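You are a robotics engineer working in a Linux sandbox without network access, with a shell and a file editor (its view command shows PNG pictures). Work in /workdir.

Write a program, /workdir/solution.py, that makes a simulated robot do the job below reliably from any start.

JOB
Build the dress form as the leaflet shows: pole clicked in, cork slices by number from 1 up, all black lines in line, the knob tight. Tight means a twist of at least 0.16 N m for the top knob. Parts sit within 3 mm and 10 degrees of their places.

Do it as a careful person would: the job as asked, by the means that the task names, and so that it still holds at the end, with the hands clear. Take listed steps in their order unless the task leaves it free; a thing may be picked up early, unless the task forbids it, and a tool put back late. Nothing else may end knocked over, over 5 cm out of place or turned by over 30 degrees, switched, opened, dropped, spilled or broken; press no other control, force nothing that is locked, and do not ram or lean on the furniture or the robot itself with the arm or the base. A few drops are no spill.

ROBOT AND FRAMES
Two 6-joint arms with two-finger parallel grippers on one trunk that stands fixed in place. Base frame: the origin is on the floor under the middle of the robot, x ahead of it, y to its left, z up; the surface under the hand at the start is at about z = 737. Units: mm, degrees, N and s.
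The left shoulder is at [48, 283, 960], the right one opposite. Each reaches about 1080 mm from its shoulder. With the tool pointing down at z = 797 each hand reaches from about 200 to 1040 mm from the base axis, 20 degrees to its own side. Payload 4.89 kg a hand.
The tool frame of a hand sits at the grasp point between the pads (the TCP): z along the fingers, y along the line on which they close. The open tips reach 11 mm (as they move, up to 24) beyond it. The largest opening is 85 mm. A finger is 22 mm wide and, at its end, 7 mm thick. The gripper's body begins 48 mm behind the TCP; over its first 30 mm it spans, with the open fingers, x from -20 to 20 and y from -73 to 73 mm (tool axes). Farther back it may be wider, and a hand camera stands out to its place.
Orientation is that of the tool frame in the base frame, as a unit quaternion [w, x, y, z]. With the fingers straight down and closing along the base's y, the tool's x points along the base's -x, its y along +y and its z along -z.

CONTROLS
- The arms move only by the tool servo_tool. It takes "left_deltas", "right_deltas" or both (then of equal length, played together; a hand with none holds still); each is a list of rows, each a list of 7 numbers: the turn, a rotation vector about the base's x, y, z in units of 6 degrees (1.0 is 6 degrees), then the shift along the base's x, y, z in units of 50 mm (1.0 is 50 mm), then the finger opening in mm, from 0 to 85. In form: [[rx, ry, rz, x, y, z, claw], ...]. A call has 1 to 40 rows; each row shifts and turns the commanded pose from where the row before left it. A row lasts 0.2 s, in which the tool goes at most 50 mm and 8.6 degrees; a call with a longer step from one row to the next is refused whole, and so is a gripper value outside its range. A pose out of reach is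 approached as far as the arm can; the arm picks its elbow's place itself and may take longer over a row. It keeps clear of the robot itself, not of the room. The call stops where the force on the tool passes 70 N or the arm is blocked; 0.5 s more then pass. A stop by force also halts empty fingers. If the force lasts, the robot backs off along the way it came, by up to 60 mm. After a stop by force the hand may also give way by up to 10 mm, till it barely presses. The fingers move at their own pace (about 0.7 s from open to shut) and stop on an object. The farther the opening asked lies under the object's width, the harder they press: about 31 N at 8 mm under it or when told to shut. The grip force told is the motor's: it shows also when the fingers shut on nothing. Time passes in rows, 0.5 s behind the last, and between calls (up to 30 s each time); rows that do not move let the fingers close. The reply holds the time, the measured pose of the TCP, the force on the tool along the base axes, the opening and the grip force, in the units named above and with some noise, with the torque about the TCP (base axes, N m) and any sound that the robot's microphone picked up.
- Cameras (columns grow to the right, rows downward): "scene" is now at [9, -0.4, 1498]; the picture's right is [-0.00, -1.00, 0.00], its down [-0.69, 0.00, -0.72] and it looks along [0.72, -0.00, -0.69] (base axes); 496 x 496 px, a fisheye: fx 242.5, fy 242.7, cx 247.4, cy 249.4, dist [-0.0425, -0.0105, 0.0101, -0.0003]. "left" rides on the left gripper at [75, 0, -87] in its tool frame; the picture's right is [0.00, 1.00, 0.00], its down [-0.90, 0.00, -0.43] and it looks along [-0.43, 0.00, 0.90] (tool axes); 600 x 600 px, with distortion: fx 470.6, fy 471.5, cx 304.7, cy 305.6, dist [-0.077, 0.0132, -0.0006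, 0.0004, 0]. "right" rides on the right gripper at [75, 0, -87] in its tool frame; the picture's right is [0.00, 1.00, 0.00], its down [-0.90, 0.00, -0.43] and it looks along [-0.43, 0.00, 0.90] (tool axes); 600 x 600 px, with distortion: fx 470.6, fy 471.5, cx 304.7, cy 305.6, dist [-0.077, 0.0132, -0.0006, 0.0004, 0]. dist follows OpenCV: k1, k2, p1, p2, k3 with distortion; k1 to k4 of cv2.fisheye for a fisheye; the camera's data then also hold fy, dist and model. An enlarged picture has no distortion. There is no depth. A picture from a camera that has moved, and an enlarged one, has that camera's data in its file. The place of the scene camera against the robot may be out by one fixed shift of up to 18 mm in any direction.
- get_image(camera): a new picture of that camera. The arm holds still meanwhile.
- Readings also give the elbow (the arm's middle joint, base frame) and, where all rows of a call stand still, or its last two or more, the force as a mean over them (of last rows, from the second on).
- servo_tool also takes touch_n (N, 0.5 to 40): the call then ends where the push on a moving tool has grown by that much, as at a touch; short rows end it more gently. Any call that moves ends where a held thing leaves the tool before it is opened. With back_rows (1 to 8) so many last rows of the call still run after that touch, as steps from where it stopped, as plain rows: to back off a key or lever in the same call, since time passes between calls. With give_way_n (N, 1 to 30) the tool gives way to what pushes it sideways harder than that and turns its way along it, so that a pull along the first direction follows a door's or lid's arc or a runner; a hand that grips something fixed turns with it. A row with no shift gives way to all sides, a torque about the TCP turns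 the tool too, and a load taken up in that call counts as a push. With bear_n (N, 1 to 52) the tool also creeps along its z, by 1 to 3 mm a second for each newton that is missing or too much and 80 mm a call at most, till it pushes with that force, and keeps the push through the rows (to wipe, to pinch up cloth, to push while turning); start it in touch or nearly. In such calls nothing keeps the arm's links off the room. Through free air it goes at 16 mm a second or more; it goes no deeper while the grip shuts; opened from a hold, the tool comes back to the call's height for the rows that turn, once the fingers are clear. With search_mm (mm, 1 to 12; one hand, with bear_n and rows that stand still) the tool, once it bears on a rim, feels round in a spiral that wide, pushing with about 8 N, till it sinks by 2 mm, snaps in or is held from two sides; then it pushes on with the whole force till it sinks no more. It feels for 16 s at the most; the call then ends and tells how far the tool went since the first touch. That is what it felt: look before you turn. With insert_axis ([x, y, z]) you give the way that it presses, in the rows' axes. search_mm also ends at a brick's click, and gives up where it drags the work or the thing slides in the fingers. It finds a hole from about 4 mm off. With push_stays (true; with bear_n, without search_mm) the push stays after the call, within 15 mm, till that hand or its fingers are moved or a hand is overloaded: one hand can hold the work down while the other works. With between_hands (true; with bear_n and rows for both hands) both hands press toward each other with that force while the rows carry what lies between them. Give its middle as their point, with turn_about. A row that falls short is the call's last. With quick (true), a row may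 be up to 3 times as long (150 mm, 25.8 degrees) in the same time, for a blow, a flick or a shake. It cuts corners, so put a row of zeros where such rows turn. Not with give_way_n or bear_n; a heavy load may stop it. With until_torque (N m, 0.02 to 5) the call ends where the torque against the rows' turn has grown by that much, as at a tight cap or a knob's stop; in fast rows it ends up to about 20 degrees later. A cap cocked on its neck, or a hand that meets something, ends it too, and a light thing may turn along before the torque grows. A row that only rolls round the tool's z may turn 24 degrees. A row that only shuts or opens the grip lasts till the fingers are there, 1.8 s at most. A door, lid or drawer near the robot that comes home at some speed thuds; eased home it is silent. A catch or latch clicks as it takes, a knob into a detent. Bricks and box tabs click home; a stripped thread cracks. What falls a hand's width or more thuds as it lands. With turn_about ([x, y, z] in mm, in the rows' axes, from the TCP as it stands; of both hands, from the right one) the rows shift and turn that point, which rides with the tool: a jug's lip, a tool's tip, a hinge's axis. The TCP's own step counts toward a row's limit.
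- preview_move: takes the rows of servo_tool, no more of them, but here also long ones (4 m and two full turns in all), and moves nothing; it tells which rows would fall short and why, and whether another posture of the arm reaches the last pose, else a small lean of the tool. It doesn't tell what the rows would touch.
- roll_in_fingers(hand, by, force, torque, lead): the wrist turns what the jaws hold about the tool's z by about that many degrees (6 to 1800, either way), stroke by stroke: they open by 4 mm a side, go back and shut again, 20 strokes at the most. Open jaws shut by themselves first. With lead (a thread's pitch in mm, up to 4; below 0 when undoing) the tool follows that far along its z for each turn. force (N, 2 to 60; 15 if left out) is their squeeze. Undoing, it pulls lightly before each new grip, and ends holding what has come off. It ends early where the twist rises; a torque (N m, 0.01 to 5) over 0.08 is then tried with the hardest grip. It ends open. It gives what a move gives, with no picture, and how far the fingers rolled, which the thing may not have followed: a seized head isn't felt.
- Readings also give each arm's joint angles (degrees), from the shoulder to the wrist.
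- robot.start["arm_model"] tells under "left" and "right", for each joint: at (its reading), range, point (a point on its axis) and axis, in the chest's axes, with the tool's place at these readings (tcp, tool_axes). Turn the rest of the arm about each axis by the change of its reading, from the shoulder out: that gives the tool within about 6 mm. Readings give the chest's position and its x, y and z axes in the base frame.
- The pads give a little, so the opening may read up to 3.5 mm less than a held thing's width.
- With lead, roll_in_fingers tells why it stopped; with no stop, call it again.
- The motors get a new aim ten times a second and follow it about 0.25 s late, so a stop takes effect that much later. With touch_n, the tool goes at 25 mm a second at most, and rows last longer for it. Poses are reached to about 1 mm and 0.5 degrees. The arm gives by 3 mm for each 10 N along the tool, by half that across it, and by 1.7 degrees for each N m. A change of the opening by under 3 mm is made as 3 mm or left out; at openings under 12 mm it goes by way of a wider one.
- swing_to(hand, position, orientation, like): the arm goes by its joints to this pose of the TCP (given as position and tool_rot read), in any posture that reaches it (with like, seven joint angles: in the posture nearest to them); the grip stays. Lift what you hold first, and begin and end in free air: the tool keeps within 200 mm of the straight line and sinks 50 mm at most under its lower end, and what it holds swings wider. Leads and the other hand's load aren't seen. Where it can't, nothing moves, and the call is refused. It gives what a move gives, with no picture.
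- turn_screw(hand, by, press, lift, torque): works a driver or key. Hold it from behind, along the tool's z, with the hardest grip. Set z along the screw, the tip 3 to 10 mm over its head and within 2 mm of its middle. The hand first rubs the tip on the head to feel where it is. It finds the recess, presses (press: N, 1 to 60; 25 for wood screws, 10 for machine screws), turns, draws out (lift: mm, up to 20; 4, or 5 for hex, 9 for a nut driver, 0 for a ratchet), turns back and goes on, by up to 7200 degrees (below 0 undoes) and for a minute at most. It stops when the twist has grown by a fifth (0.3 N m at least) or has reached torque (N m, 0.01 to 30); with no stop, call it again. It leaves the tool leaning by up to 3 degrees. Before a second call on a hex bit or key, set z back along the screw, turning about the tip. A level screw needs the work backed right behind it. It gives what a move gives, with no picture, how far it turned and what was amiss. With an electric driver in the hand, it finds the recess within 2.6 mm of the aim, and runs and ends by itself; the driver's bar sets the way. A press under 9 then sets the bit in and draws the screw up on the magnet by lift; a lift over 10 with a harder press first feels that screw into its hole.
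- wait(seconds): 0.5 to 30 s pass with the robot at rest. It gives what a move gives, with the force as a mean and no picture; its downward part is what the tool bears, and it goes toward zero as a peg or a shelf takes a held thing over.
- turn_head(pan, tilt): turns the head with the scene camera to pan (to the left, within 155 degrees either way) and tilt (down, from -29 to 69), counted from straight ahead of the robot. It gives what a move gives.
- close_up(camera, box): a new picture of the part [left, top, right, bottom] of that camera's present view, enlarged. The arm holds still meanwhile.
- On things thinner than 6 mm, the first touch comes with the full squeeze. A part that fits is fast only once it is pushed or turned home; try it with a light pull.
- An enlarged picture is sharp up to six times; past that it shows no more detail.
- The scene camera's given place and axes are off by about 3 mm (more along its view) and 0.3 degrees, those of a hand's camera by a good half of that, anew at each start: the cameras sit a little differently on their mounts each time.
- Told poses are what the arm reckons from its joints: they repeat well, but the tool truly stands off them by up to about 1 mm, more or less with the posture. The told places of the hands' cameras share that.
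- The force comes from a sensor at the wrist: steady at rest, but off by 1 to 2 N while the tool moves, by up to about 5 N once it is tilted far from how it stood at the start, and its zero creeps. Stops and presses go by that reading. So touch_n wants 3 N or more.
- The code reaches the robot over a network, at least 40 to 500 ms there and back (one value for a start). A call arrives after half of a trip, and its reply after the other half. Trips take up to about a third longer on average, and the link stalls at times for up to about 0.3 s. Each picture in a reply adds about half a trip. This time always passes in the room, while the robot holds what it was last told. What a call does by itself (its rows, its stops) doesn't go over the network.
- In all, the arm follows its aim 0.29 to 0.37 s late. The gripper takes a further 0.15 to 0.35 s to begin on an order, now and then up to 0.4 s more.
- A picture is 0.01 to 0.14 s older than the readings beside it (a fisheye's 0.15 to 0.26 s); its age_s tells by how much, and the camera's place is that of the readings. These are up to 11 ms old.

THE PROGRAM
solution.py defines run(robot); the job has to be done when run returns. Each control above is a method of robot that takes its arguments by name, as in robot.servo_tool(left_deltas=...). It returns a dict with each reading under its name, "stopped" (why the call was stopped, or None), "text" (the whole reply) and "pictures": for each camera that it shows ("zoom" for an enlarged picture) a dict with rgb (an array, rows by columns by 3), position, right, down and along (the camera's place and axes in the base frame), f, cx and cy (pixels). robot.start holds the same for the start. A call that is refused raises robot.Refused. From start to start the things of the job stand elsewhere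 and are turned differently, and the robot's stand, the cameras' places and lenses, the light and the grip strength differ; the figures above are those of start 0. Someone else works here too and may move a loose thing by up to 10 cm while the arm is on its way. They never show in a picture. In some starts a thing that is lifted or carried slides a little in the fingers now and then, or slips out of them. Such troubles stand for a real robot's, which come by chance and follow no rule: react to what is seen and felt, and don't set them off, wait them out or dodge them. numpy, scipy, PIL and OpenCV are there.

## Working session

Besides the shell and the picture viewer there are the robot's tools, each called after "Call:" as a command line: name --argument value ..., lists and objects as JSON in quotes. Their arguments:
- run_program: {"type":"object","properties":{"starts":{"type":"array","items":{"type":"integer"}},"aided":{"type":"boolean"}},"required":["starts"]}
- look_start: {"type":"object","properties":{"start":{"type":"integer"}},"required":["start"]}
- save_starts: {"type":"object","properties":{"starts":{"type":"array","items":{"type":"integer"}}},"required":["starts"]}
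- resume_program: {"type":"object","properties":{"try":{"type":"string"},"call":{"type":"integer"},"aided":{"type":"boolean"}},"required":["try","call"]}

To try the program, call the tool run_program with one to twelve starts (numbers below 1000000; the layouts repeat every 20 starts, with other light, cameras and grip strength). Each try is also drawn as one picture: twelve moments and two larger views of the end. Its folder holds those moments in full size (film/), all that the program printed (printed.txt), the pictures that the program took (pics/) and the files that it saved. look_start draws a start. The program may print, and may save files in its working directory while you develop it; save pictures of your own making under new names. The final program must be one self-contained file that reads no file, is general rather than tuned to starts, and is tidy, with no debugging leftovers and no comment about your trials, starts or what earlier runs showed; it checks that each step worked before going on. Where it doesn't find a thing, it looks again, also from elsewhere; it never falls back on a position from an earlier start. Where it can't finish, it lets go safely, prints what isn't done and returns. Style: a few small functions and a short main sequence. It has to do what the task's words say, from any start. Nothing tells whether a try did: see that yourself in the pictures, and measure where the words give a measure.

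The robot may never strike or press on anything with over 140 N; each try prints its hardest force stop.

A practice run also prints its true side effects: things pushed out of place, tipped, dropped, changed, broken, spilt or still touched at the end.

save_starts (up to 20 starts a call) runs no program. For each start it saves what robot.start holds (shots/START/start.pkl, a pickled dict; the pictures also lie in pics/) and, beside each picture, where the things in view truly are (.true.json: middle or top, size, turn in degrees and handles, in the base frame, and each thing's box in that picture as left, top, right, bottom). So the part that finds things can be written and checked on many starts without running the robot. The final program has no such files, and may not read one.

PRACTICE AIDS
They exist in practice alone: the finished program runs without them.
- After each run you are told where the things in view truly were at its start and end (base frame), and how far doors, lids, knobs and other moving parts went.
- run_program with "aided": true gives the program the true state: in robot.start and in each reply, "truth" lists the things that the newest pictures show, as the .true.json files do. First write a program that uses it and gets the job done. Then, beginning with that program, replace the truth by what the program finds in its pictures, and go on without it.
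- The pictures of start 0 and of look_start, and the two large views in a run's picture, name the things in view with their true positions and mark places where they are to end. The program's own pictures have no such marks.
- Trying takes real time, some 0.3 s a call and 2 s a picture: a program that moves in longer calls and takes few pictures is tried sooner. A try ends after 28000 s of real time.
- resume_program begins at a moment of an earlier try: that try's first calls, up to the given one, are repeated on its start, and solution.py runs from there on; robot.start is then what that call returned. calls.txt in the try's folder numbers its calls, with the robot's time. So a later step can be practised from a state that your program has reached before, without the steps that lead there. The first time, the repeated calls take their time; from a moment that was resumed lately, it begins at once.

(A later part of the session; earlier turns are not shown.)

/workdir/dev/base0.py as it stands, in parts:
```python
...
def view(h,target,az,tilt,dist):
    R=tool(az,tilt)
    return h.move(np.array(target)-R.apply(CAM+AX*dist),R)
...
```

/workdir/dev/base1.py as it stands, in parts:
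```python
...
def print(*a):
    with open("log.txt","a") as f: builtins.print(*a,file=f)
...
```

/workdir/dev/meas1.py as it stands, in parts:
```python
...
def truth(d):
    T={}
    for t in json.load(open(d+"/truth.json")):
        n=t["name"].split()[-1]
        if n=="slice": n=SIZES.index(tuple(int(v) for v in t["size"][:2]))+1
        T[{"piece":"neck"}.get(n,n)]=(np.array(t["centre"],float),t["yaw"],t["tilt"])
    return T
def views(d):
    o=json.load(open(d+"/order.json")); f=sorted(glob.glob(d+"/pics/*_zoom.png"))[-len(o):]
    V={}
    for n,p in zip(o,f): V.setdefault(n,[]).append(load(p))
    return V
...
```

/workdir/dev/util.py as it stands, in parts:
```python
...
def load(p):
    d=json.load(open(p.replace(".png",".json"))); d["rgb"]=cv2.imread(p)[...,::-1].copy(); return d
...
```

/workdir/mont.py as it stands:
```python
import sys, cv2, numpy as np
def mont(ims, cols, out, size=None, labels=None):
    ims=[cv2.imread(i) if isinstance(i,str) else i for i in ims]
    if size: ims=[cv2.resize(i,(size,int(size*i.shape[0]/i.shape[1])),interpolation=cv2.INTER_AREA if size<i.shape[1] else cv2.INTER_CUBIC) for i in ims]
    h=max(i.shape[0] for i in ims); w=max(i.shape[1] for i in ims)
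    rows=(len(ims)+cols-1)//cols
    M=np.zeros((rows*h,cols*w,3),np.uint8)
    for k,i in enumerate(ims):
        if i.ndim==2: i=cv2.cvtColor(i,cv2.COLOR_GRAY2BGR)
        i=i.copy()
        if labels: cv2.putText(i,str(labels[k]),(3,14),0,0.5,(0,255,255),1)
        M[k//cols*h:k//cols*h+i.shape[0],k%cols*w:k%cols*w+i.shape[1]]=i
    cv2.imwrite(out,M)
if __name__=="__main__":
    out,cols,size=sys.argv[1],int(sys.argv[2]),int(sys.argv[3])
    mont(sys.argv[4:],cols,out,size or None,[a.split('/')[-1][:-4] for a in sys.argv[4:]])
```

View /tmp/a.png

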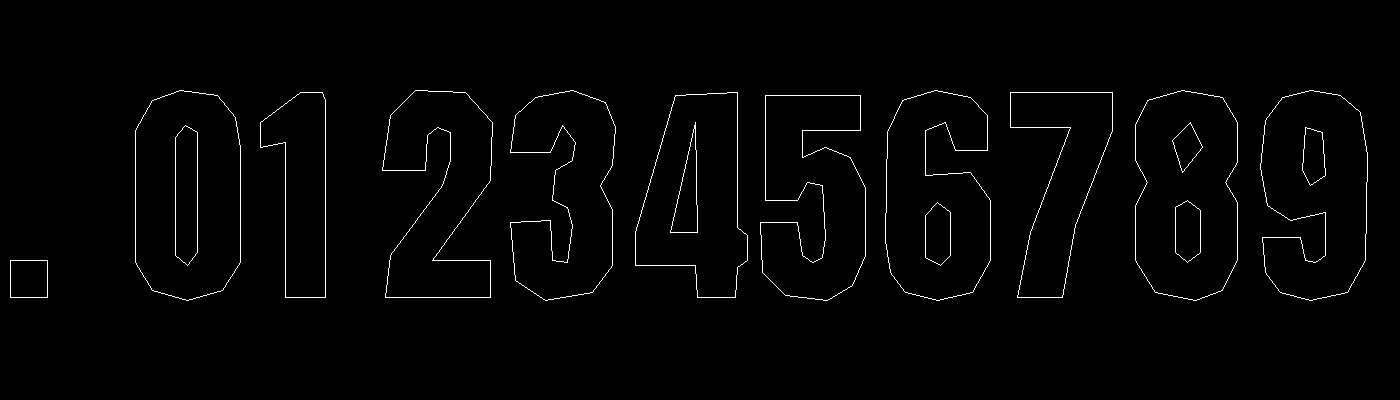

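```bash
cd /workdir && cat > dev/p1.py <<'E'
"""Builds the dress form: pole, collar, cork slices 1 to 11, neck piece and knob.

Parts are found by fitting their outlines to the pictures. Every pose is a 4 x 4 matrix in the
base frame (mm). A part's own frame lies in the middle of its slot on its lower face, with x
along the slot, z up and the black line towards -y.
"""
from functools import cache
from itertools import product

import cv2
import numpy as np
from scipy.spatial import cKDTree
from scipy.spatial.transform import Rotation

# ---------------------------------------------------------------- geometry

UP = np.array([0.0, 0.0, 1.0])


def frame(place=(0, 0, 0), yaw=0, pitch=0, roll=0):
    pose = np.eye(4)
    pose[:3, :3] = Rotation.from_euler("ZYX", [yaw, pitch, roll], degrees=True).as_matrix()
    pose[:3, 3] = place
    return pose


def moved(pose, shift):
    pose = pose.copy()
    pose[:3, 3] += shift
    return pose


def placed(pose, points):
    return np.asarray(points) @ pose[:3, :3].T + pose[:3, 3]


def yaw_of(pose):
    return np.degrees(np.arctan2(pose[1, 0], pose[0, 0]))


def tilt_of(pose):
    return np.degrees(np.arccos(np.clip(pose[2, 2], -1, 1)))


def wrapped(angle):
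    return (angle + 180) % 360 - 180


def unit(vectors):
    return vectors / (np.linalg.norm(vectors, axis=-1, keepdims=True) + 1e-9)


def ring(z, a, b=None, y=0, power=2):
    """A level oval with half axes a and b; a power over 2 makes it more square."""
    angles = np.linspace(0, 2 * np.pi, 48, endpoint=False)
    c, s = np.cos(angles), np.sin(angles)
    r = (abs(c) ** power + abs(s) ** power) ** (-1 / power)
    return np.c_[a * r * c, y + (b or a) * r * s, np.full(len(r), z)]


def oblong(z, half, near, far):
    return np.array([[-half, near, z], [half, near, z], [half, far, z], [-half, far, z]], float)


def beads(polygon, gap):
    """Evenly spaced points round a closed polygon, and its direction at each of them."""
    sides = np.roll(polygon, -1, 0) - polygon
    ends = np.cumsum(np.linalg.norm(sides, axis=1))
    way = np.arange(gap / 2, ends[-1], gap)
    i = np.searchsorted(ends, way)
    return polygon[i] + sides[i] - unit(sides[i]) * (ends[i] - way)[:, None], unit(sides[i])


# ---------------------------------------------------------------- the parts of the kit

SLICES = tuple(range(1, 12))
SLOT = 7.3, 4.3  # half length and half width
# The body's cross sections from the hips up, as ring() takes them; a slice lies between two.
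SECTIONS = [(46, 29, 1.5, 2.5), (44.8, 28.8, 2.5, 2.5), (43, 28, 2.3, 2.5), (38, 25, 1, 2.5),
            (32.5, 22, 0, 2.5), (30.5, 21, -1, 2.5), (33.8, 23, -1.5, 2.5), (37.3, 26.4, -3.5, 2.5),
            (39.4, 28.7, -4.8, 2.5), (42, 26, -2.3, 2.5), (46.6, 21, 0.3, 2.3), (26, 16, 0, 2.2)]
# Heights and radii of the round parts.
PROFILES = {"collar": [(0, 16), (36, 16)], "neck": [(0, 13.5), (22, 13.5)],
            "knob": [(0, 11), (4, 13.5), (14, 13.5), (19, 11), (22.5, 6.5), (24, 1)],
            "foot": [(0, 65), (7, 65), (40, 16)]}
# Outlines of the printed figures, in fifths of a millimetre.
FIGURES = {
    ".": "0,16 0,1 15,1 15,16",
    "0": "21,84 7,80 0,68 0,15 7,4 21,0 35,4 42,15 42,68 35,80/21,70 25,67 25,18 21,14 16,18 16,67",
    "1": "16,83 0,71 0,61 10,63 10,1 26,1 26,83",
    "2": "12,84 2,74 0,52 16,52 17,66 21,69 26,67 26,56 23,46 2,18 0,1 42,1 42,16 19,16 42,48 "
         "43,71 32,83",
    "3": "25,84 10,81 2,74 0,59 16,59 21,70 26,63 25,56 18,52 17,40 23,37 25,30 23,15 17,16 "
         "16,32 0,31 2,8 14,0 33,3 41,14 41,36 36,46 41,54 42,69 38,79",
    "4": "16,83 0,27 0,14 24,14 25,1 41,1 41,14 45,14 45,27 41,27 41,83/24,71 25,27 14,27",
    "5": "2,82 2,40 15,40 19,47 25,46 25,17 21,15 17,18 15,31 0,31 1,11 10,2 27,0 37,6 42,18 "
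         "42,45 36,57 26,61 17,57 17,68 40,68 40,82",
    "6": "20,84 7,80 1,67 0,24 2,11 8,3 21,0 35,3 42,16 42,40 34,51 16,50 16,68 24,71 28,60 "
         "41,60 41,74 34,81/21,39 26,35 26,18 22,14 16,17 16,34",
    "7": "41,83 0,83 0,69 24,69 8,27 3,1 21,1 26,30 41,68",
    "8": "20,84 5,80 0,70 0,56 5,47 0,38 0,16 7,4 21,0 35,4 41,16 41,39 36,47 41,55 41,71 35,81"
         "/21,40 26,36 26,19 21,15 16,19 16,37/21,71 27,62 21,51 15,62",
    "9": "20,84 9,81 2,72 0,53 3,38 12,32 26,35 26,18 22,15 18,16 16,25 1,25 2,11 8,3 20,0 35,3 "
         "42,16 43,58 40,75 32,82/18,69 25,67 26,50 20,46 17,52"}
# For each material, a mix of red, green and blue in which it stands out from boards and mat.
TINTS = {"cork": (1, 0, -1), "dark": (1, -1.9, 0.7), "white": (1, 0, 0)}


def material(name):
    return "white" if name == "neck" else "dark" if name in PROFILES else "cork"


def printed(number, z):
    """The outlines of a slice's number on both sides of its slot."""
    outlines, x = [], 0
    for figure in str(number) + "." * (number in (6, 9)):
        loops = [np.array([p.split(",") for p in loop.split()], float) / 5 + (x, -8.4)
                 for loop in FIGURES[figure].split("/")]
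        outlines += [np.c_[loop, np.full(len(loop), z)] for loop in loops]
        x = loops[0][:, 0].max() + 1.1
    middle = {4: 22.5, 5: 21, 11: 17}.get(number, 23)
    return [loop + (side * middle - (x - 1.1) / 2, 0, 0) for side in (-1, 1) for loop in outlines]


@cache
def shape(name):
    """A part's rings from the bottom up, and the outlines of its dark marks."""
    a, b = SLOT
    if name in SLICES:
        rings = [ring(0, *SECTIONS[name - 1]), ring(16, *SECTIONS[name])]
        line = oblong(16, 1.5, rings[1][:, 1].min(), -6.2)
        return np.array(rings), [oblong(16, a, -b, b), line, *printed(name, 16)]
    rings = np.array([ring(*section) for section in PROFILES[name]])
    top = rings[-1, 0, 2]
    marks = [oblong(top, a + 1.5, -b - 1.5, b + 1.5), oblong(top - 1.5, a, -b, b)]
    if name == "foot":
        marks.append(oblong(15, 2, -50, -26))
    return rings, [] if name == "knob" else marks


def body(name):
    return shape(name)[0].reshape(-1, 3)


def height(name):
    return body(name)[:, 2].max()


# ---------------------------------------------------------------- fitting parts to pictures

class View:
    """An undistorted picture with its camera."""

    def __init__(self, picture, shift=0):
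        self.rgb = cv2.GaussianBlur(picture["rgb"].astype(np.float32), (0, 0), 1.0)
        self.eye = np.array(picture["position"]) + shift
        lens = [[picture["f"], 0, picture["cx"]], [0, picture["f"], picture["cy"]], [0, 0, 1]]
        self.lens = np.array(lens) @ [picture["right"], picture["down"], picture["along"]]
        self.f = picture["f"]

    def pixels(self, points):
        q = (points - self.eye) @ self.lens.T
        return (q[..., :2] / q[..., 2:]).astype(np.float32)

    def scale(self, point):
        """Pixels to the millimetre at a point."""
        return self.f / ((point - self.eye) @ self.lens[2])

    def colours(self, pixels):
        return cv2.remap(self.rgb, pixels.astype(np.float32), None, cv2.INTER_LINEAR,
                         borderValue=(np.nan,) * 3)

    def slide(self, name, poses, reach):
        """Shifts each pose, level and by up to reach, to where its outline matches best."""
        middle = placed(poses[0], UP * height(name) / 2)
        k = min(1.0, 1 / self.scale(middle))
        size = int(np.linalg.norm(np.ptp(body(name), axis=0)) * 0.5 * k * self.scale(middle)) + 6
        span = size + int(reach * k * self.scale(middle))
        grid = np.mgrid[-span:span + 1, -span:span + 1].T / k + self.pixels(middle)
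        tinted = cv2.blur(self.rgb @ np.float32(TINTS[material(name)]), (int(1 / k) | 1,) * 2)
        area = cv2.remap(tinted, grid.astype(np.float32), None, cv2.INTER_LINEAR,
                         borderValue=float(np.median(tinted)))
        matches = []
        for pose in poses:
            def drawn(points):
                return np.int32(((self.pixels(placed(pose, points)) - self.pixels(middle)) * k + size) * 16)
            pattern = np.zeros((2 * size + 1,) * 2, np.float32)
            cv2.fillPoly(pattern, [cv2.convexHull(drawn(body(name)))], 1, shift=4)
            if shape(name)[1] and self.faces(name, pose):
                cv2.fillPoly(pattern, [drawn(mark) for mark in shape(name)[1]], 0, shift=4)
            _, match, _, (u, v) = cv2.minMaxLoc(cv2.matchTemplate(area, pattern, cv2.TM_CCOEFF_NORMED))
            ray = np.linalg.solve(self.lens, [*grid[v + size, u + size], 1])
            matches.append((match, moved(pose, self.eye + ray * (middle - self.eye)[2] / ray[2] - middle)))
        return sorted(matches, key=lambda m: -m[0])

    def faces(self, name, pose):
        return unit(self.eye - placed(pose, UP * height(name))) @ pose[:3, 2] > 0.45

    def edges(self, name, pose):
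        """Points on the part's visible edges, their directions, and which lie round dark marks."""
        rings, marks = shape(name)
        hull = cv2.convexHull(self.pixels(placed(pose, body(name))), returnPoints=False)[:, 0]
        loops = [body(name)[hull]] + ([rings[-1], *marks] if marks and self.faces(name, pose) else [])
        points, ways = zip(*[beads(loop, 1.3 if i > 1 else 2) for i, loop in enumerate(loops)])
        dark = np.concatenate([np.full(len(p), i > 1) for i, p in enumerate(points)])
        return placed(pose, np.vstack(points)), np.vstack(ways) @ pose[:3, :3].T, dark

    def misses(self, points, ways, dark, reach):
        """For each edge point: its normal, how far along that the picture's edge is, how clear."""
        pixels, scale = self.pixels(points), self.scale(points.mean(0))
        normals = unit(self.pixels(points + ways) - pixels)[:, ::-1] * (-1, 1)
        steps = np.linspace(-reach, reach, 31) * scale
        probes = pixels[:, None] + normals[:, None] * steps[:, None]
        rise = np.nan_to_num(self.colours(probes + normals[:, None]) - self.colours(probes - normals[:, None]))
        rise = np.where(dark[:, None], rise.sum(2) / 1.7, np.linalg.norm(rise, axis=2))
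        best = (rise * (1 - 0.5 * (steps / steps[-1]) ** 2)).argmax(1)
        peak = np.maximum(rise - 0.6 * rise[np.arange(len(best)), best, None], 0)
        peak = peak * (abs(steps - steps[best, None]) < 3) + 1e-9
        clear = np.clip(rise[np.arange(len(best)), best] / 4 - 0.5, 0, 1)
        return normals / scale, peak @ steps / peak.sum(1) / scale, clear

    def refine(self, name, pose, reach=3.0, free=(1, 1, 1, 1, 1, 1)):
        """Pulls a pose onto the picture's edges. Gives the share of edges that fit, and the pose."""
        for reach in np.geomspace(reach, 0.8, 7):
            points, ways, dark = self.edges(name, pose)
            normals, miss, clear = self.misses(points, ways, dark, reach)
            middle = points.mean(0)
            nudges = [*np.eye(3), *(np.cross(axis, points - middle) for axis in np.radians(np.eye(3)))]
            effect = np.array([((self.pixels(points + nudge) - self.pixels(points)) * normals).sum(1)
                               for nudge in nudges]).T * free
            step = np.zeros(6)
            for spread in reach * np.array([1, 0.5, 0.25, 0.2]):
                weighted = effect.T * clear / (1 + ((miss - effect @ step) / spread) ** 2) ** 2
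                step = np.linalg.solve(weighted @ effect + 0.05 * reach * np.eye(6), weighted @ miss)
            change = np.eye(4)
            change[:3, :3] = Rotation.from_rotvec((step * free)[3:], degrees=True).as_matrix()
            pose = moved(change @ moved(pose, -middle), middle + (step * free)[:3])
        points, ways, dark = self.edges(name, pose)
        _, miss, clear = self.misses(points, ways, dark, 1.2)
        fits = clear / (1 + (miss / 0.35) ** 4)
        return np.average(fits, weights=1 + dark), pose
E
cat > dev/vis.py <<'E'
import numpy as np, cv2
def draw(view,name,pose,label="",size=360,pad=1.25):
    P,_,dark=view.edges(name,pose); px=view.pixels(P)
    c=(px.min(0)+px.max(0))/2; h=(px.max(0)-px.min(0)).max()/2*pad; k=size/2/h
    im=cv2.warpAffine(np.clip(view.rgb,0,255).astype(np.uint8)[...,::-1],np.float32([[k,0,size/2-k*c[0]],[0,k,size/2-k*c[1]]]),(size,size),flags=cv2.INTER_LINEAR)
    for p,d in zip((px-c)*k+size/2,dark): cv2.circle(im,(int(p[0]*16),int(p[1]*16)),12,(0,255,0) if d else (255,255,0),-1,cv2.LINE_AA,4)
    cv2.putText(im,label,(3,14),0,.45,(0,255,255),1,cv2.LINE_AA); return im
def sheet(ims,cols,out="/tmp/a.png"):
    ims=ims+[ims[0]*0]*(-len(ims)%cols)
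    cv2.imwrite(out,np.vstack([np.hstack(ims[i:i+cols]) for i in range(0,len(ims),cols)]))
E
cat > dev/t1.py <<'E'
import sys,time; sys.path[:0]=["dev","."]
from p1 import *; from meas1 import truth,views; from vis import *; import pickle
ims=[];fits=[]
for s in (0,4,8,13):
    d=f"runs/010_start{s}"; T=truth(d); V=views(d)
    for n in SLICES:
      for pic in V[n]:
        v=View(pic); c,yaw,tl=T[n]; t=time.time(); res=[]
        for m in SLICES:
            ms=v.slide(m,[frame(c+[10,-8,-8],a) for a in range(0,360,15)],30)
            res+= [(*v.refine(m,p),m,q) for q,p in ms[:3]]
        res.sort(key=lambda r:-r[0]); sc,p,m,q=res[0]; oth=[r for r in res if r[2]!=m][0]
        print(s,n,"->",m,"%.2f"%sc,"next",oth[2],"%.2f"%oth[0],"ncc %.2f/%.2f"%(q,max(r[3] for r in res)),(placed(p,[0,0,8])-c).round(1),"dyaw %.1f tilt %.1f/%d"%(wrapped(yaw_of(p)-yaw),tilt_of(p),tl),"%.1fs"%(time.time()-t))
        if m==n and sc>.6: fits.append((n,pic,p))
        if s==8: ims.append(draw(v,m,p,f"{n} {sc:.2f}"))
sheet(ims,4); pickle.dump(fits,open("dev/fits.pkl","wb"))
E
python3 dev/t1.py
```

```text
0 1 -> 1 0.77 next 2 0.52 ncc 0.85/0.86 [-1.9 -1.9  1.2] dyaw 0.0 tilt 1.5/0 0.8s
0 1 -> 1 0.80 next 2 0.52 ncc 0.82/0.85 [-2.1 -1.9  1.3] dyaw -0.0 tilt 2.7/0 0.8s
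0 2 -> 2 0.81 next 1 0.54 ncc 0.82/0.82 [-3.9  1.5 -1.8] dyaw -0.0 tilt 1.7/0 0.8s
0 2 -> 2 0.80 next 1 0.57 ncc 0.82/0.85 [-4.1  1.6 -2. ] dyaw 0.1 tilt 2.3/0 0.8s
0 3 -> 3 0.79 next 2 0.50 ncc 0.84/0.85 [1.9 0.3 1.8] dyaw 0.4 tilt 15.6/14 0.8s
0 3 -> 3 0.82 next 2 0.48 ncc 0.86/0.89 [ 2.  -0.1  1.5] dyaw 0.4 tilt 15.5/14 0.8s
0 4 -> 4 0.91 next 6 0.47 ncc 0.88/0.88 [-0.8  1.8 -2. ] dyaw -0.5 tilt 0.8/0 0.8s
0 4 -> 4 0.89 next 5 0.52 ncc 0.77/0.87 [-0.8  1.9 -2. ] dyaw -0.5 tilt 0.9/0 0.8s
0 5 -> 5 0.87 next 4 0.46 ncc 0.89/0.89 [-0.9  1.6 -2.3] dyaw -0.1 tilt 4.0/0 0.8s
0 5 -> 5 0.92 next 6 0.45 ncc 0.87/0.87 [-1.3  0.7 -2.6] dyaw -0.1 tilt 1.6/0 0.8s
0 6 -> 6 0.87 next 9 0.56 ncc 0.78/0.90 [ 2.5 -0.7  0.2] dyaw -0.1 tilt 1.0/0 0.8s
0 6 -> 6 0.89 next 9 0.55 ncc 0.78/0.90 [ 2.9 -0.9  1.2] dyaw -0.2 tilt 3.9/0 0.8s
0 7 -> 7 0.79 next 8 0.46 ncc 0.88/0.88 [ 3.3 -1.8  1.3] dyaw 0.2 tilt 0.9/0 0.8s
0 7 -> 7 0.79 next 4 0.46 ncc 0.89/0.89 [ 3.3 -2.   1.6] dyaw 0.0 tilt 0.8/0 0.8s
0 8 -> 8 0.78 next 3 0.56 ncc 0.86/0.86 [-2.8 -4.5 -1.5] dyaw -0.4 tilt 4.2/0 0.8s
0 8 -> 8 0.75 next 9 0.49 ncc 0.85/0.91 [-2.9 -4.1 -3.2] dyaw -0.6 tilt 0.9/0 0.8s
0 9 -> 9 0.72 next 6 0.57 ncc 0.81/0.81 [ 6.2 -0.8  0.4] dyaw 0.2 tilt 1.3/0 0.8s
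0 9 -> 9 0.76 next 6 0.59 ncc 0.83/0.83 [ 6.2 -0.6  0.7] dyaw 0.2 tilt 1.3/0 0.8s
0 10 -> 10 0.88 next 6 0.52 ncc 0.87/0.87 [-2.1  2.8 -1.1] dyaw -0.3 tilt 2.8/0 0.8s
0 10 -> 10 0.84 next 9 0.53 ncc 0.80/0.87 [-1.8  2.9 -1.6] dyaw -0.3 tilt 0.9/0 0.8s
0 11 -> 11 0.79 next 5 0.45 ncc 0.82/0.83 [-0.9  1.   0.1] dyaw 0.1 tilt 0.4/0 0.8s
0 11 -> 11 0.79 next 5 0.44 ncc 0.83/0.83 [-0.9  0.8  0.2] dyaw 0.1 tilt 0.4/0 0.8s
4 1 -> 1 0.73 next 2 0.51 ncc 0.89/0.89 [-4.7  0.6  3.6] dyaw 0.1 tilt 0.8/0 0.8s
4 2 -> 2 0.80 next 1 0.50 ncc 0.91/0.91 [-1.6 -1.2 -1.2] dyaw 0.2 tilt 0.3/0 0.8s
4 3 -> 7 0.56 next 2 0.50 ncc 0.76/0.82 [-1.8  1.1  5.5] dyaw -0.3 tilt 3.3/17 0.9s
4 4 -> 4 0.94 next 7 0.55 ncc 0.74/0.80 [ 0.2 -0.6 -2.1] dyaw 0.5 tilt 15.0/16 0.9s
4 5 -> 5 0.91 next 4 0.47 ncc 0.89/0.89 [ 1.7 -1.3 -2. ] dyaw 0.4 tilt 1.5/0 0.9s
4 6 -> 6 0.83 next 8 0.46 ncc 0.84/0.84 [-2.3 -0.7  2.2] dyaw -0.3 tilt 1.2/0 0.9s
4 7 -> 7 0.80 next 8 0.47 ncc 0.91/0.91 [-1.2 -2.8  2.4] dyaw -0.2 tilt 0.6/0 1.0s
4 8 -> 8 0.76 next 3 0.56 ncc 0.91/0.91 [ 6.3 -2.7 -2.5] dyaw -0.1 tilt 0.6/0 1.0s
4 9 -> 9 0.84 next 6 0.62 ncc 0.81/0.91 [2.8 1.5 2.6] dyaw 0.0 tilt 0.3/0 0.9s
4 10 -> 10 0.85 next 6 0.50 ncc 0.94/0.94 [ 3.  -0.9 -1.1] dyaw 0.2 tilt 0.4/0 0.9s
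4 11 -> 11 0.77 next 4 0.38 ncc 0.76/0.85 [-0.3 -0.7  0.4] dyaw 0.5 tilt 0.9/0 0.9s
8 1 -> 1 0.78 next 2 0.53 ncc 0.89/0.90 [-1.1 -1.8  1.5] dyaw -0.3 tilt 0.6/0 0.9s
8 2 -> 2 0.80 next 1 0.52 ncc 0.89/0.89 [-4.8 -1.6 -1.5] dyaw 0.3 tilt 0.4/0 0.9s
8 3 -> 3 0.89 next 7 0.53 ncc 0.82/0.82 [-1.9 -0.6  1.5] dyaw -0.3 tilt 13.6/15 0.8s
8 4 -> 4 0.91 next 5 0.51 ncc 0.88/0.88 [-1.1 -1.2 -1.6] dyaw 0.3 tilt 0.0/0 0.9s
8 5 -> 5 0.85 next 4 0.46 ncc 0.85/0.87 [-1.5 -0.3 -2. ] dyaw 0.1 tilt 1.3/0 0.9s
8 6 -> 6 0.83 next 9 0.56 ncc 0.90/0.90 [-0.8  0.   1.4] dyaw -0.0 tilt 1.7/0 0.9s
8 7 -> 7 0.75 next 6 0.40 ncc 0.90/0.90 [-2.3  1.1  1.2] dyaw 0.5 tilt 0.9/0 0.9s
8 8 -> 8 0.62 next 3 0.56 ncc 0.86/0.94 [ 4.5 -1.  -3.8] dyaw 0.3 tilt 0.6/0 0.9s
8 9 -> 9 0.84 next 6 0.52 ncc 0.81/0.87 [ 4.7 -0.3  1.7] dyaw 0.3 tilt 0.4/0 0.8s
8 10 -> 10 0.85 next 6 0.48 ncc 0.85/0.86 [-3.1  1.6  0.5] dyaw 0.2 tilt 0.6/0 0.8s
8 11 -> 11 0.74 next 7 0.39 ncc 0.86/0.86 [-3.4 -0.4  1. ] dyaw 0.5 tilt 0.6/0 0.8s
13 1 -> 1 0.74 next 2 0.51 ncc 0.90/0.90 [-3.  -1.9  0. ] dyaw -0.3 tilt 0.7/0 0.8s
13 2 -> 2 0.80 next 1 0.60 ncc 0.92/0.92 [-0.1 -3.5 -4. ] dyaw 0.1 tilt 0.3/0 0.8s
13 3 -> 3 0.84 next 7 0.51 ncc 0.90/0.90 [-1.4  0.4 -0.6] dyaw -0.4 tilt 0.9/0 0.8s
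13 4 -> 4 0.84 next 5 0.57 ncc 0.81/0.81 [-0.1 -0.4 -4.8] dyaw -0.1 tilt 2.2/0 0.9s
13 5 -> 5 0.91 next 4 0.47 ncc 0.90/0.90 [ 0.8 -0.8 -3.6] dyaw -0.1 tilt 1.4/0 0.9s
13 6 -> 6 0.85 next 9 0.60 ncc 0.88/0.88 [-1.3 -0.4 -0.9] dyaw 0.8 tilt 1.1/0 0.9s
13 7 -> 7 0.83 next 3 0.49 ncc 0.93/0.93 [ 2.4 -2.4 -0.4] dyaw -0.4 tilt 0.6/0 0.9s
13 8 -> 8 0.75 next 7 0.53 ncc 0.89/0.89 [ 1.4 -5.8 -5.9] dyaw -0.3 tilt 1.2/0 0.9s
13 9 -> 9 0.85 next 6 0.53 ncc 0.88/0.88 [ 4.7  0.4 -0.8] dyaw -0.4 tilt 0.4/0 0.9s
13 10 -> 10 0.82 next 5 0.50 ncc 0.94/0.94 [-0.6 -2.7 -2.8] dyaw -0.2 tilt 0.9/0 0.9s
13 11 -> 11 0.76 next 7 0.39 ncc 0.89/0.89 [-0.3 -0.4 -2.5] dyaw 0.3 tilt 0.6/0 0.9s
```

View /tmp/a.png

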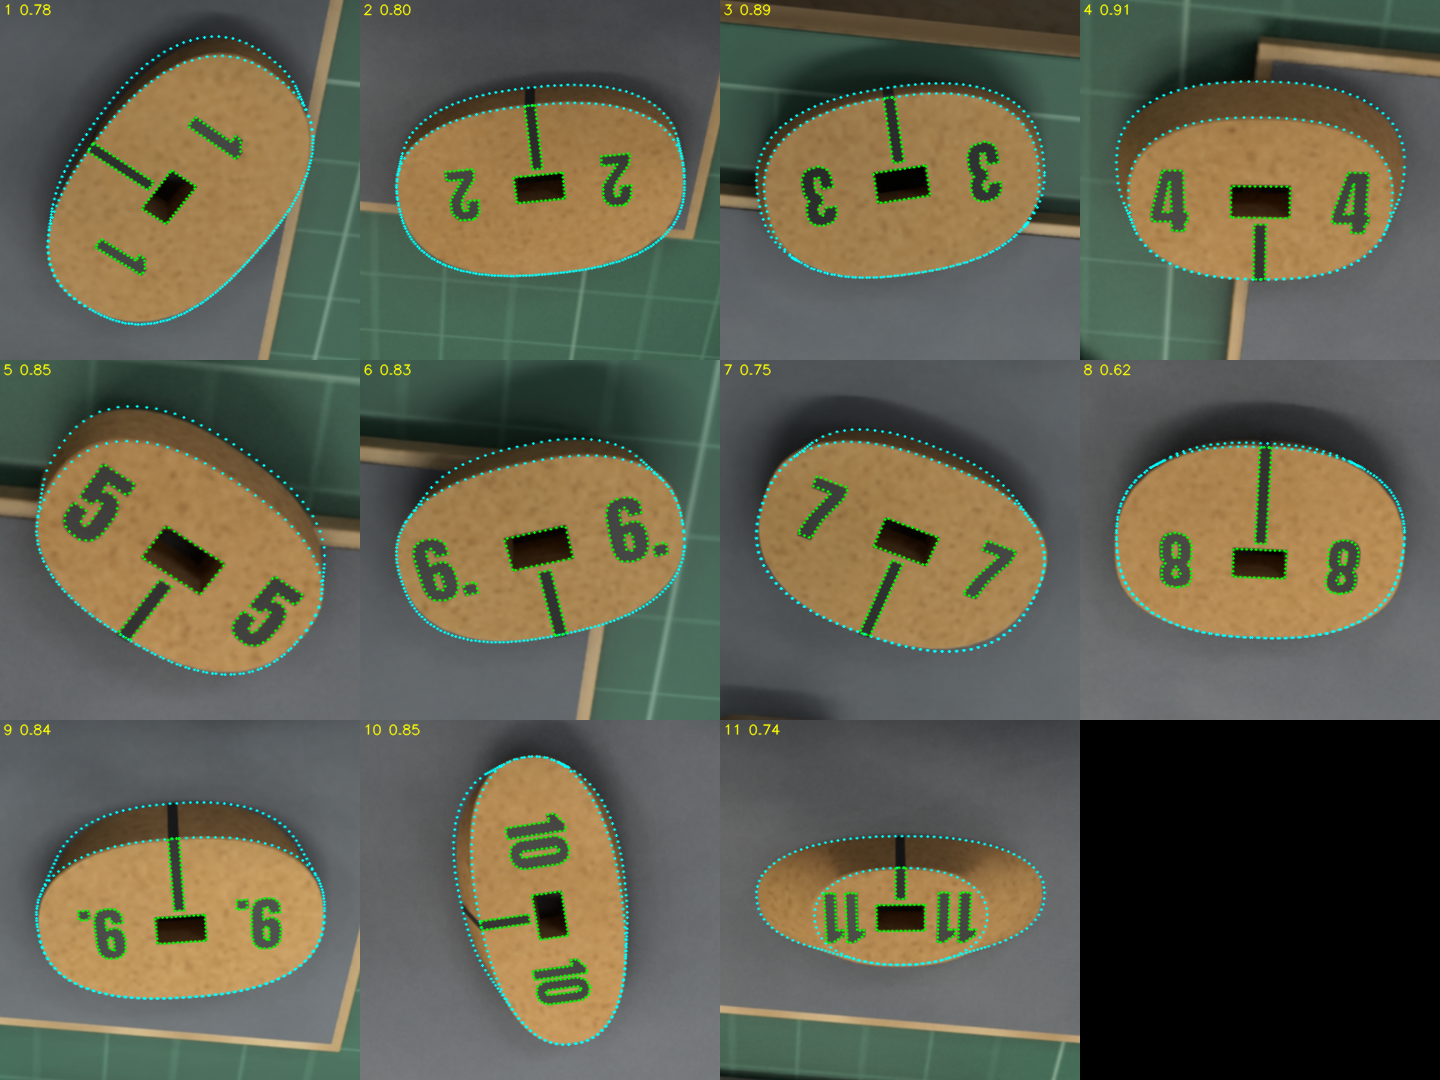

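```bash
cd /workdir && python3 - <<'E'
import re
s=open("dev/p1.py").read()
s=s.replace('''def ring(z, a, b=None, y=0, power=2):
    """A level oval with half axes a and b; a power over 2 makes it more square."""''','''def ring(z, side, front=None, back=None, power=2):
    """A level oval that reaches so far to the sides, front and back; a high power squares it."""''')
s=s.replace("return np.c_[a * r * c, y + (b or a) * r * s, np.full(len(r), z)]","return np.c_[side * r * c, np.where(s < 0, front or side, back or side) * r * s, np.full(48, z)]")
open("dev/p1.py","w").write(s)
E
cat > dev/t2.py <<'E'
import sys,time; sys.path[:0]=["dev","."]
import p1; from p1 import *; from vis import *; import pickle
from scipy.optimize import minimize
p1.SECTIONS[:]=[(a,b-y,b+y,p) for a,b,y,p in p1.SECTIONS]
F=[[n,View(pic),p] for n,pic,p in pickle.load(open("dev/fits.pkl","rb"))]
def cost(k,x,tol):
    p1.SECTIONS[k]=tuple(x); shape.cache_clear(); c=[]
    for n,v,p in F:
        if n in (k,k+1):
            P,W,d=v.edges(n,p); _,m,cl=v.misses(P[~d],W[~d],d[~d],1.5); c.append(np.average(1/(1+(m/tol)**2),weights=cl))
    return -np.mean(c)
for it,tol in enumerate((.8,.4,.3)):
    for k in range(11,-1,-1):
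        x0=np.array(p1.SECTIONS[k]); r=minimize(lambda x:cost(k,x,tol),x0,method="Nelder-Mead",options=dict(initial_simplex=np.vstack([x0,x0+np.diag([.4,.4,.4,.08])]),maxfev=70))
        c=cost(k,r.x,tol)
        if it==2: print(k,r.x.round(2),round(c,2))
    S=[]
    for f in F:
        s,f[2]=f[1].refine(f[0],f[2],1.5); S.append((s,tilt_of(f[2])))
    S=np.array(S); print(S[:,0].mean(),S[:,0].min(),np.sort(S[:,1]).round(1)[::5])
E
time python3 dev/t2.py; python3 mont.py /tmp/a.png 4 360 $(ls runs/003_start0/pics/*_zoom.png | head -16)
```

```text
0.9075579071776322 0.8171130081293898 [ 0.   0.2  0.4  0.5  0.5  0.6  0.7  0.9  1.1  1.7 14. ]
0.9120674408188854 0.8162477029145475 [ 0.1  0.2  0.3  0.4  0.5  0.6  0.6  0.8  1.   1.4 14. ]
11 [27.16 16.19 16.72  2.42] -0.85
10 [46.41 20.82 21.24  2.4 ] -0.81
9 [41.84 28.19 23.68  2.4 ] -0.82
8 [39.52 33.65 23.82  2.4 ] -0.89
7 [37.39 29.94 22.87  2.39] -0.92
6 [33.92 24.5  21.54  2.39] -0.92
5 [30.91 22.   19.93  2.4 ] -0.87
4 [32.59 22.35 21.71  2.37] -0.84
3 [37.97 24.29 26.04  2.39] -0.85
2 [43.05 25.8  30.61  2.39] -0.87
1 [44.87 26.27 31.41  2.4 ] -0.88
0 [45.7  27.86 29.96  2.58] -0.87
0.9138940755799484 0.8163659937610528 [ 0.1  0.2  0.3  0.3  0.4  0.5  0.6  0.7  0.9  1.1 14.1]
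real	0m29.019s
user	0m28.903s
sys	0m0.288s
```

View /tmp/a.png

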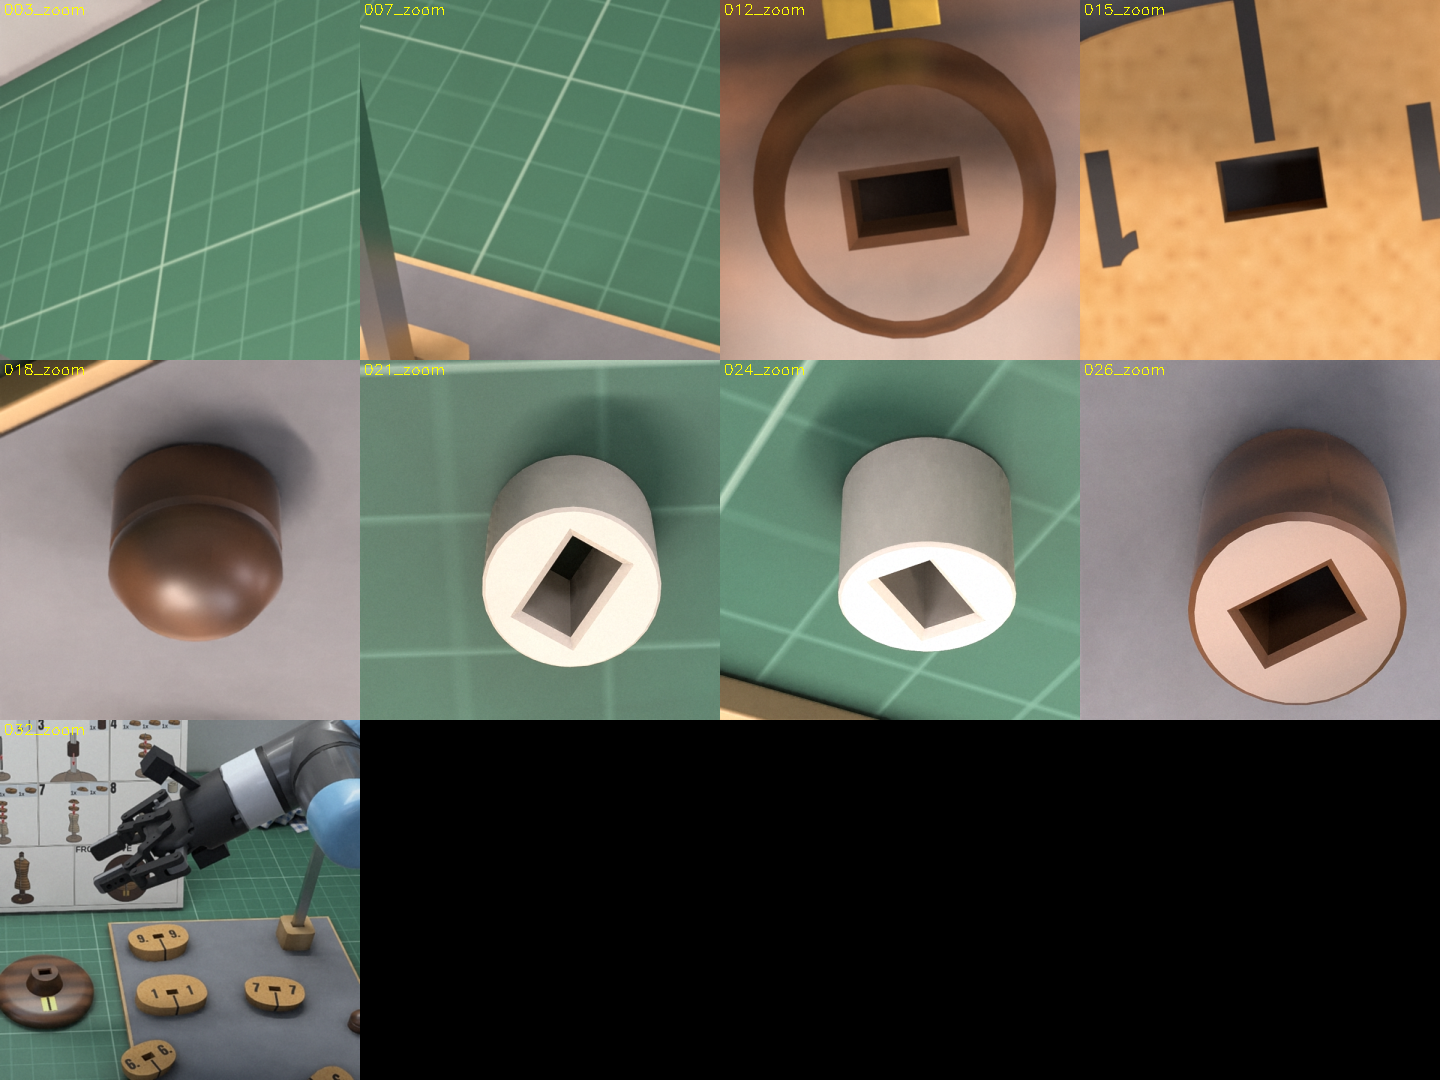

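```bash
cd /workdir && python3 - <<'E'
import re
s=open("dev/p1.py").read()
a=s.index("# The body's cross"); b=s.index("# Heights and radii")
s=s[:a]+'''# The body's cross sections from the hips up (side, front, back); a slice lies between two.
SECTIONS = [(46, 28, 30.3), (44.9, 26.3, 31.4), (43, 25.8, 30.6), (38, 24.3, 26), (32.5, 22.3, 21.7),
            (30.9, 22, 19.9), (33.9, 24.5, 21.5), (37.4, 29.9, 22.9), (39.5, 33.6, 23.8),
            (41.8, 28.2, 23.7), (46.4, 20.8, 21.2), (27.2, 16.2, 16.7)]
'''+s[b:]
s=s.replace("rings = [ring(0, *SECTIONS[name - 1]), ring(16, *SECTIONS[name])]","rings = [ring(0, *SECTIONS[name - 1], 2.4), ring(16, *SECTIONS[name], 2.4)]")
open("dev/p1.py","w").write(s)
E
cat > dev/t3.py <<'E'
import sys,time; sys.path[:0]=["dev","."]
import p1; from p1 import *; from vis import *; from meas1 import truth,views; from util import load
from scipy.optimize import minimize
M={}
p1.shape=lambda n:M[n]
def slot(top,c,d,a=7.3,b=4.3): return [oblong(top,a+c,-b-c,b+c),oblong(top-d,a,-b,b)]
def rings(pr): return np.array([ring(*s) for s in pr])
B={"collar":(lambda x:(rings([(0,16-x[0]),(1,16),(35,16),(36,16-x[1])]),slot(36,*x[2:6])),[.5,1,1.3,1.5,7.3,4.3]),
   "neck":(lambda x:(rings([(0,13.5-x[0]),(1,13.5),(21,13.5),(22,13.5-x[1])]),slot(22,*x[2:6])),[.5,.7,1.3,1.5,7.3,4.3]),
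   "knob":(lambda x:(rings([(0,x[0]),(15,13.5),(19,x[1]),(22,x[2]),(24,x[3])]),[]),[13,12,9,3]),
   "foot":(lambda x:(rings([(0,65),(x[0],65),(40,x[1])]),slot(40,*x[2:6])+[oblong(x[6],x[7],x[8],x[9])]),[8,16,1.3,1.5,7.3,4.3,17,2,-50,-24])}
ims=[]
for n,(b,x0) in B.items():
    x=np.array(x0,float); M[n]=b(x); F=[]
    for s in (0,4,8,13):
        d=f"runs/010_start{s}"; c,yaw,tl=truth(d)[n]
        if tl>20: continue
        ex=[load(f"runs/003_start0/pics/0{i}_zoom.png") for i in {"knob":[18],"neck":[21,24],"collar":[26],"foot":[]}[n]] if s==0 else []
        for pic in views(d)[n]+ex:
            v=View(pic); p=v.slide(n,[frame(c-UP*p1.height(n)/2,yaw)],8)[0][1]
            F.append([v,v.refine(n,p,3,(1,1,1,0,0,1))[1],c,s,yaw])
    def cost(x):
        M[n]=b(x); return -np.mean([v.refine(n,p,1.2,(1,1,1,0,0,1))[0] for v,p,*_ in F])
    r=minimize(cost,x,method="Nelder-Mead",options=dict(initial_simplex=np.vstack([x,x+np.diag(np.clip(abs(x)*.07,.4,2))]),maxfev=45*len(x)))
    print(n,r.x.round(2),cost(x),cost(r.x))
    for i,(v,p,c,s,yaw) in enumerate(F):
        sc,p=v.refine(n,p,1.2,(1,1,1,0,0,1)); s6,p6=v.refine(n,p,2)
        print("  ",s,"%.2f"%sc,(placed(p,UP*p1.height(n)/2)-c).round(1),"%.1f"%wrapped(yaw_of(p)-yaw),"6dof %.2f tilt %.1f"%(s6,tilt_of(p6)))
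        if i in(0,2,len(F)-2,len(F)-1): ims.append(draw(v,n,p,f"{s} {sc:.2f}",300))
sheet(ims,4)
E
time python3 dev/t3.py
```

```text
collar [0.56 0.99 1.31 1.49 7.3  4.3 ] -0.6910082797392899 -0.694077867981558
   0 0.84 [-0.8  1.6 -2.1] -0.0 6dof 0.84 tilt 3.8
   0 0.73 [-0.9  1.5 -1.9] 0.1 6dof 0.74 tilt 3.0
   0 0.25 [-4.1  2.4 -5.3] -0.1 6dof 0.23 tilt 0.3
   4 0.85 [ 1.8 -0.6 -1.4] -0.0 6dof 0.85 tilt 0.1
   8 0.81 [-1.9 -1.2 -1. ] -0.1 6dof 0.83 tilt 0.2
neck [0.98 0.04 1.33 0.97 7.33 4.37] -0.711427703258244 -0.7926798641686762
   0 0.83 [-0.8  0.8 -2.3] -0.6 6dof 0.83 tilt 0.3
   0 0.79 [-0.7  0.7 -2.2] -0.7 6dof 0.79 tilt 0.7
   0 0.85 [ 0.1  1.1 -2.5] -0.6 6dof 0.85 tilt 0.1
   0 0.87 [ 0.8  0.  -2. ] -0.3 6dof 0.86 tilt 0.4
   4 0.70 [ 1.4 -1.2 -1.9] -0.2 6dof 0.70 tilt 0.1
   13 0.71 [ 0.9 -1.4 -4.5] -0.0 6dof 0.71 tilt 0.2
knob [13.5  11.39  9.57  3.14] -0.7845541220002993 -0.8549374421565128
   0 0.78 [-0.  -1.7  0.1] -0.1 6dof 0.72 tilt 4.0
   0 0.88 [-0.3 -1.8  1.3] -0.0 6dof 0.88 tilt 0.6
   0 0.90 [ 1.  -0.1 -0.2] -0.5 6dof 0.89 tilt 1.9
   4 0.88 [-0.6 -0.   2.3] 0.7 6dof 0.85 tilt 0.6
   8 0.87 [0.4 0.5 0.8] 0.5 6dof 0.86 tilt 0.4
   13 0.83 [ 0.1 -1.  -1.8] -0.1 6dof 0.83 tilt 0.1
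foot [  8.22  17.04   1.48   1.81   7.17   4.22  16.7    1.43 -48.15 -25.22] -0.6334011061164952 -0.8495559490660675
   0 0.80 [ 1.  -2.   1.4] -0.7 6dof 0.80 tilt 0.1
   0 0.83 [ 1.1 -2.2  1.2] -0.5 6dof 0.84 tilt 0.1
   4 0.85 [-2.2  0.1  2.5] -0.2 6dof 0.86 tilt 0.1
   8 0.88 [-0.2  0.5  2.4] -0.2 6dof 0.88 tilt 0.1
   13 0.88 [ 0.1 -1.4 -0. ] -0.2 6dof 0.89 tilt 0.2
real	1m12.135s
user	1m11.502s
sys	0m0.122s
```

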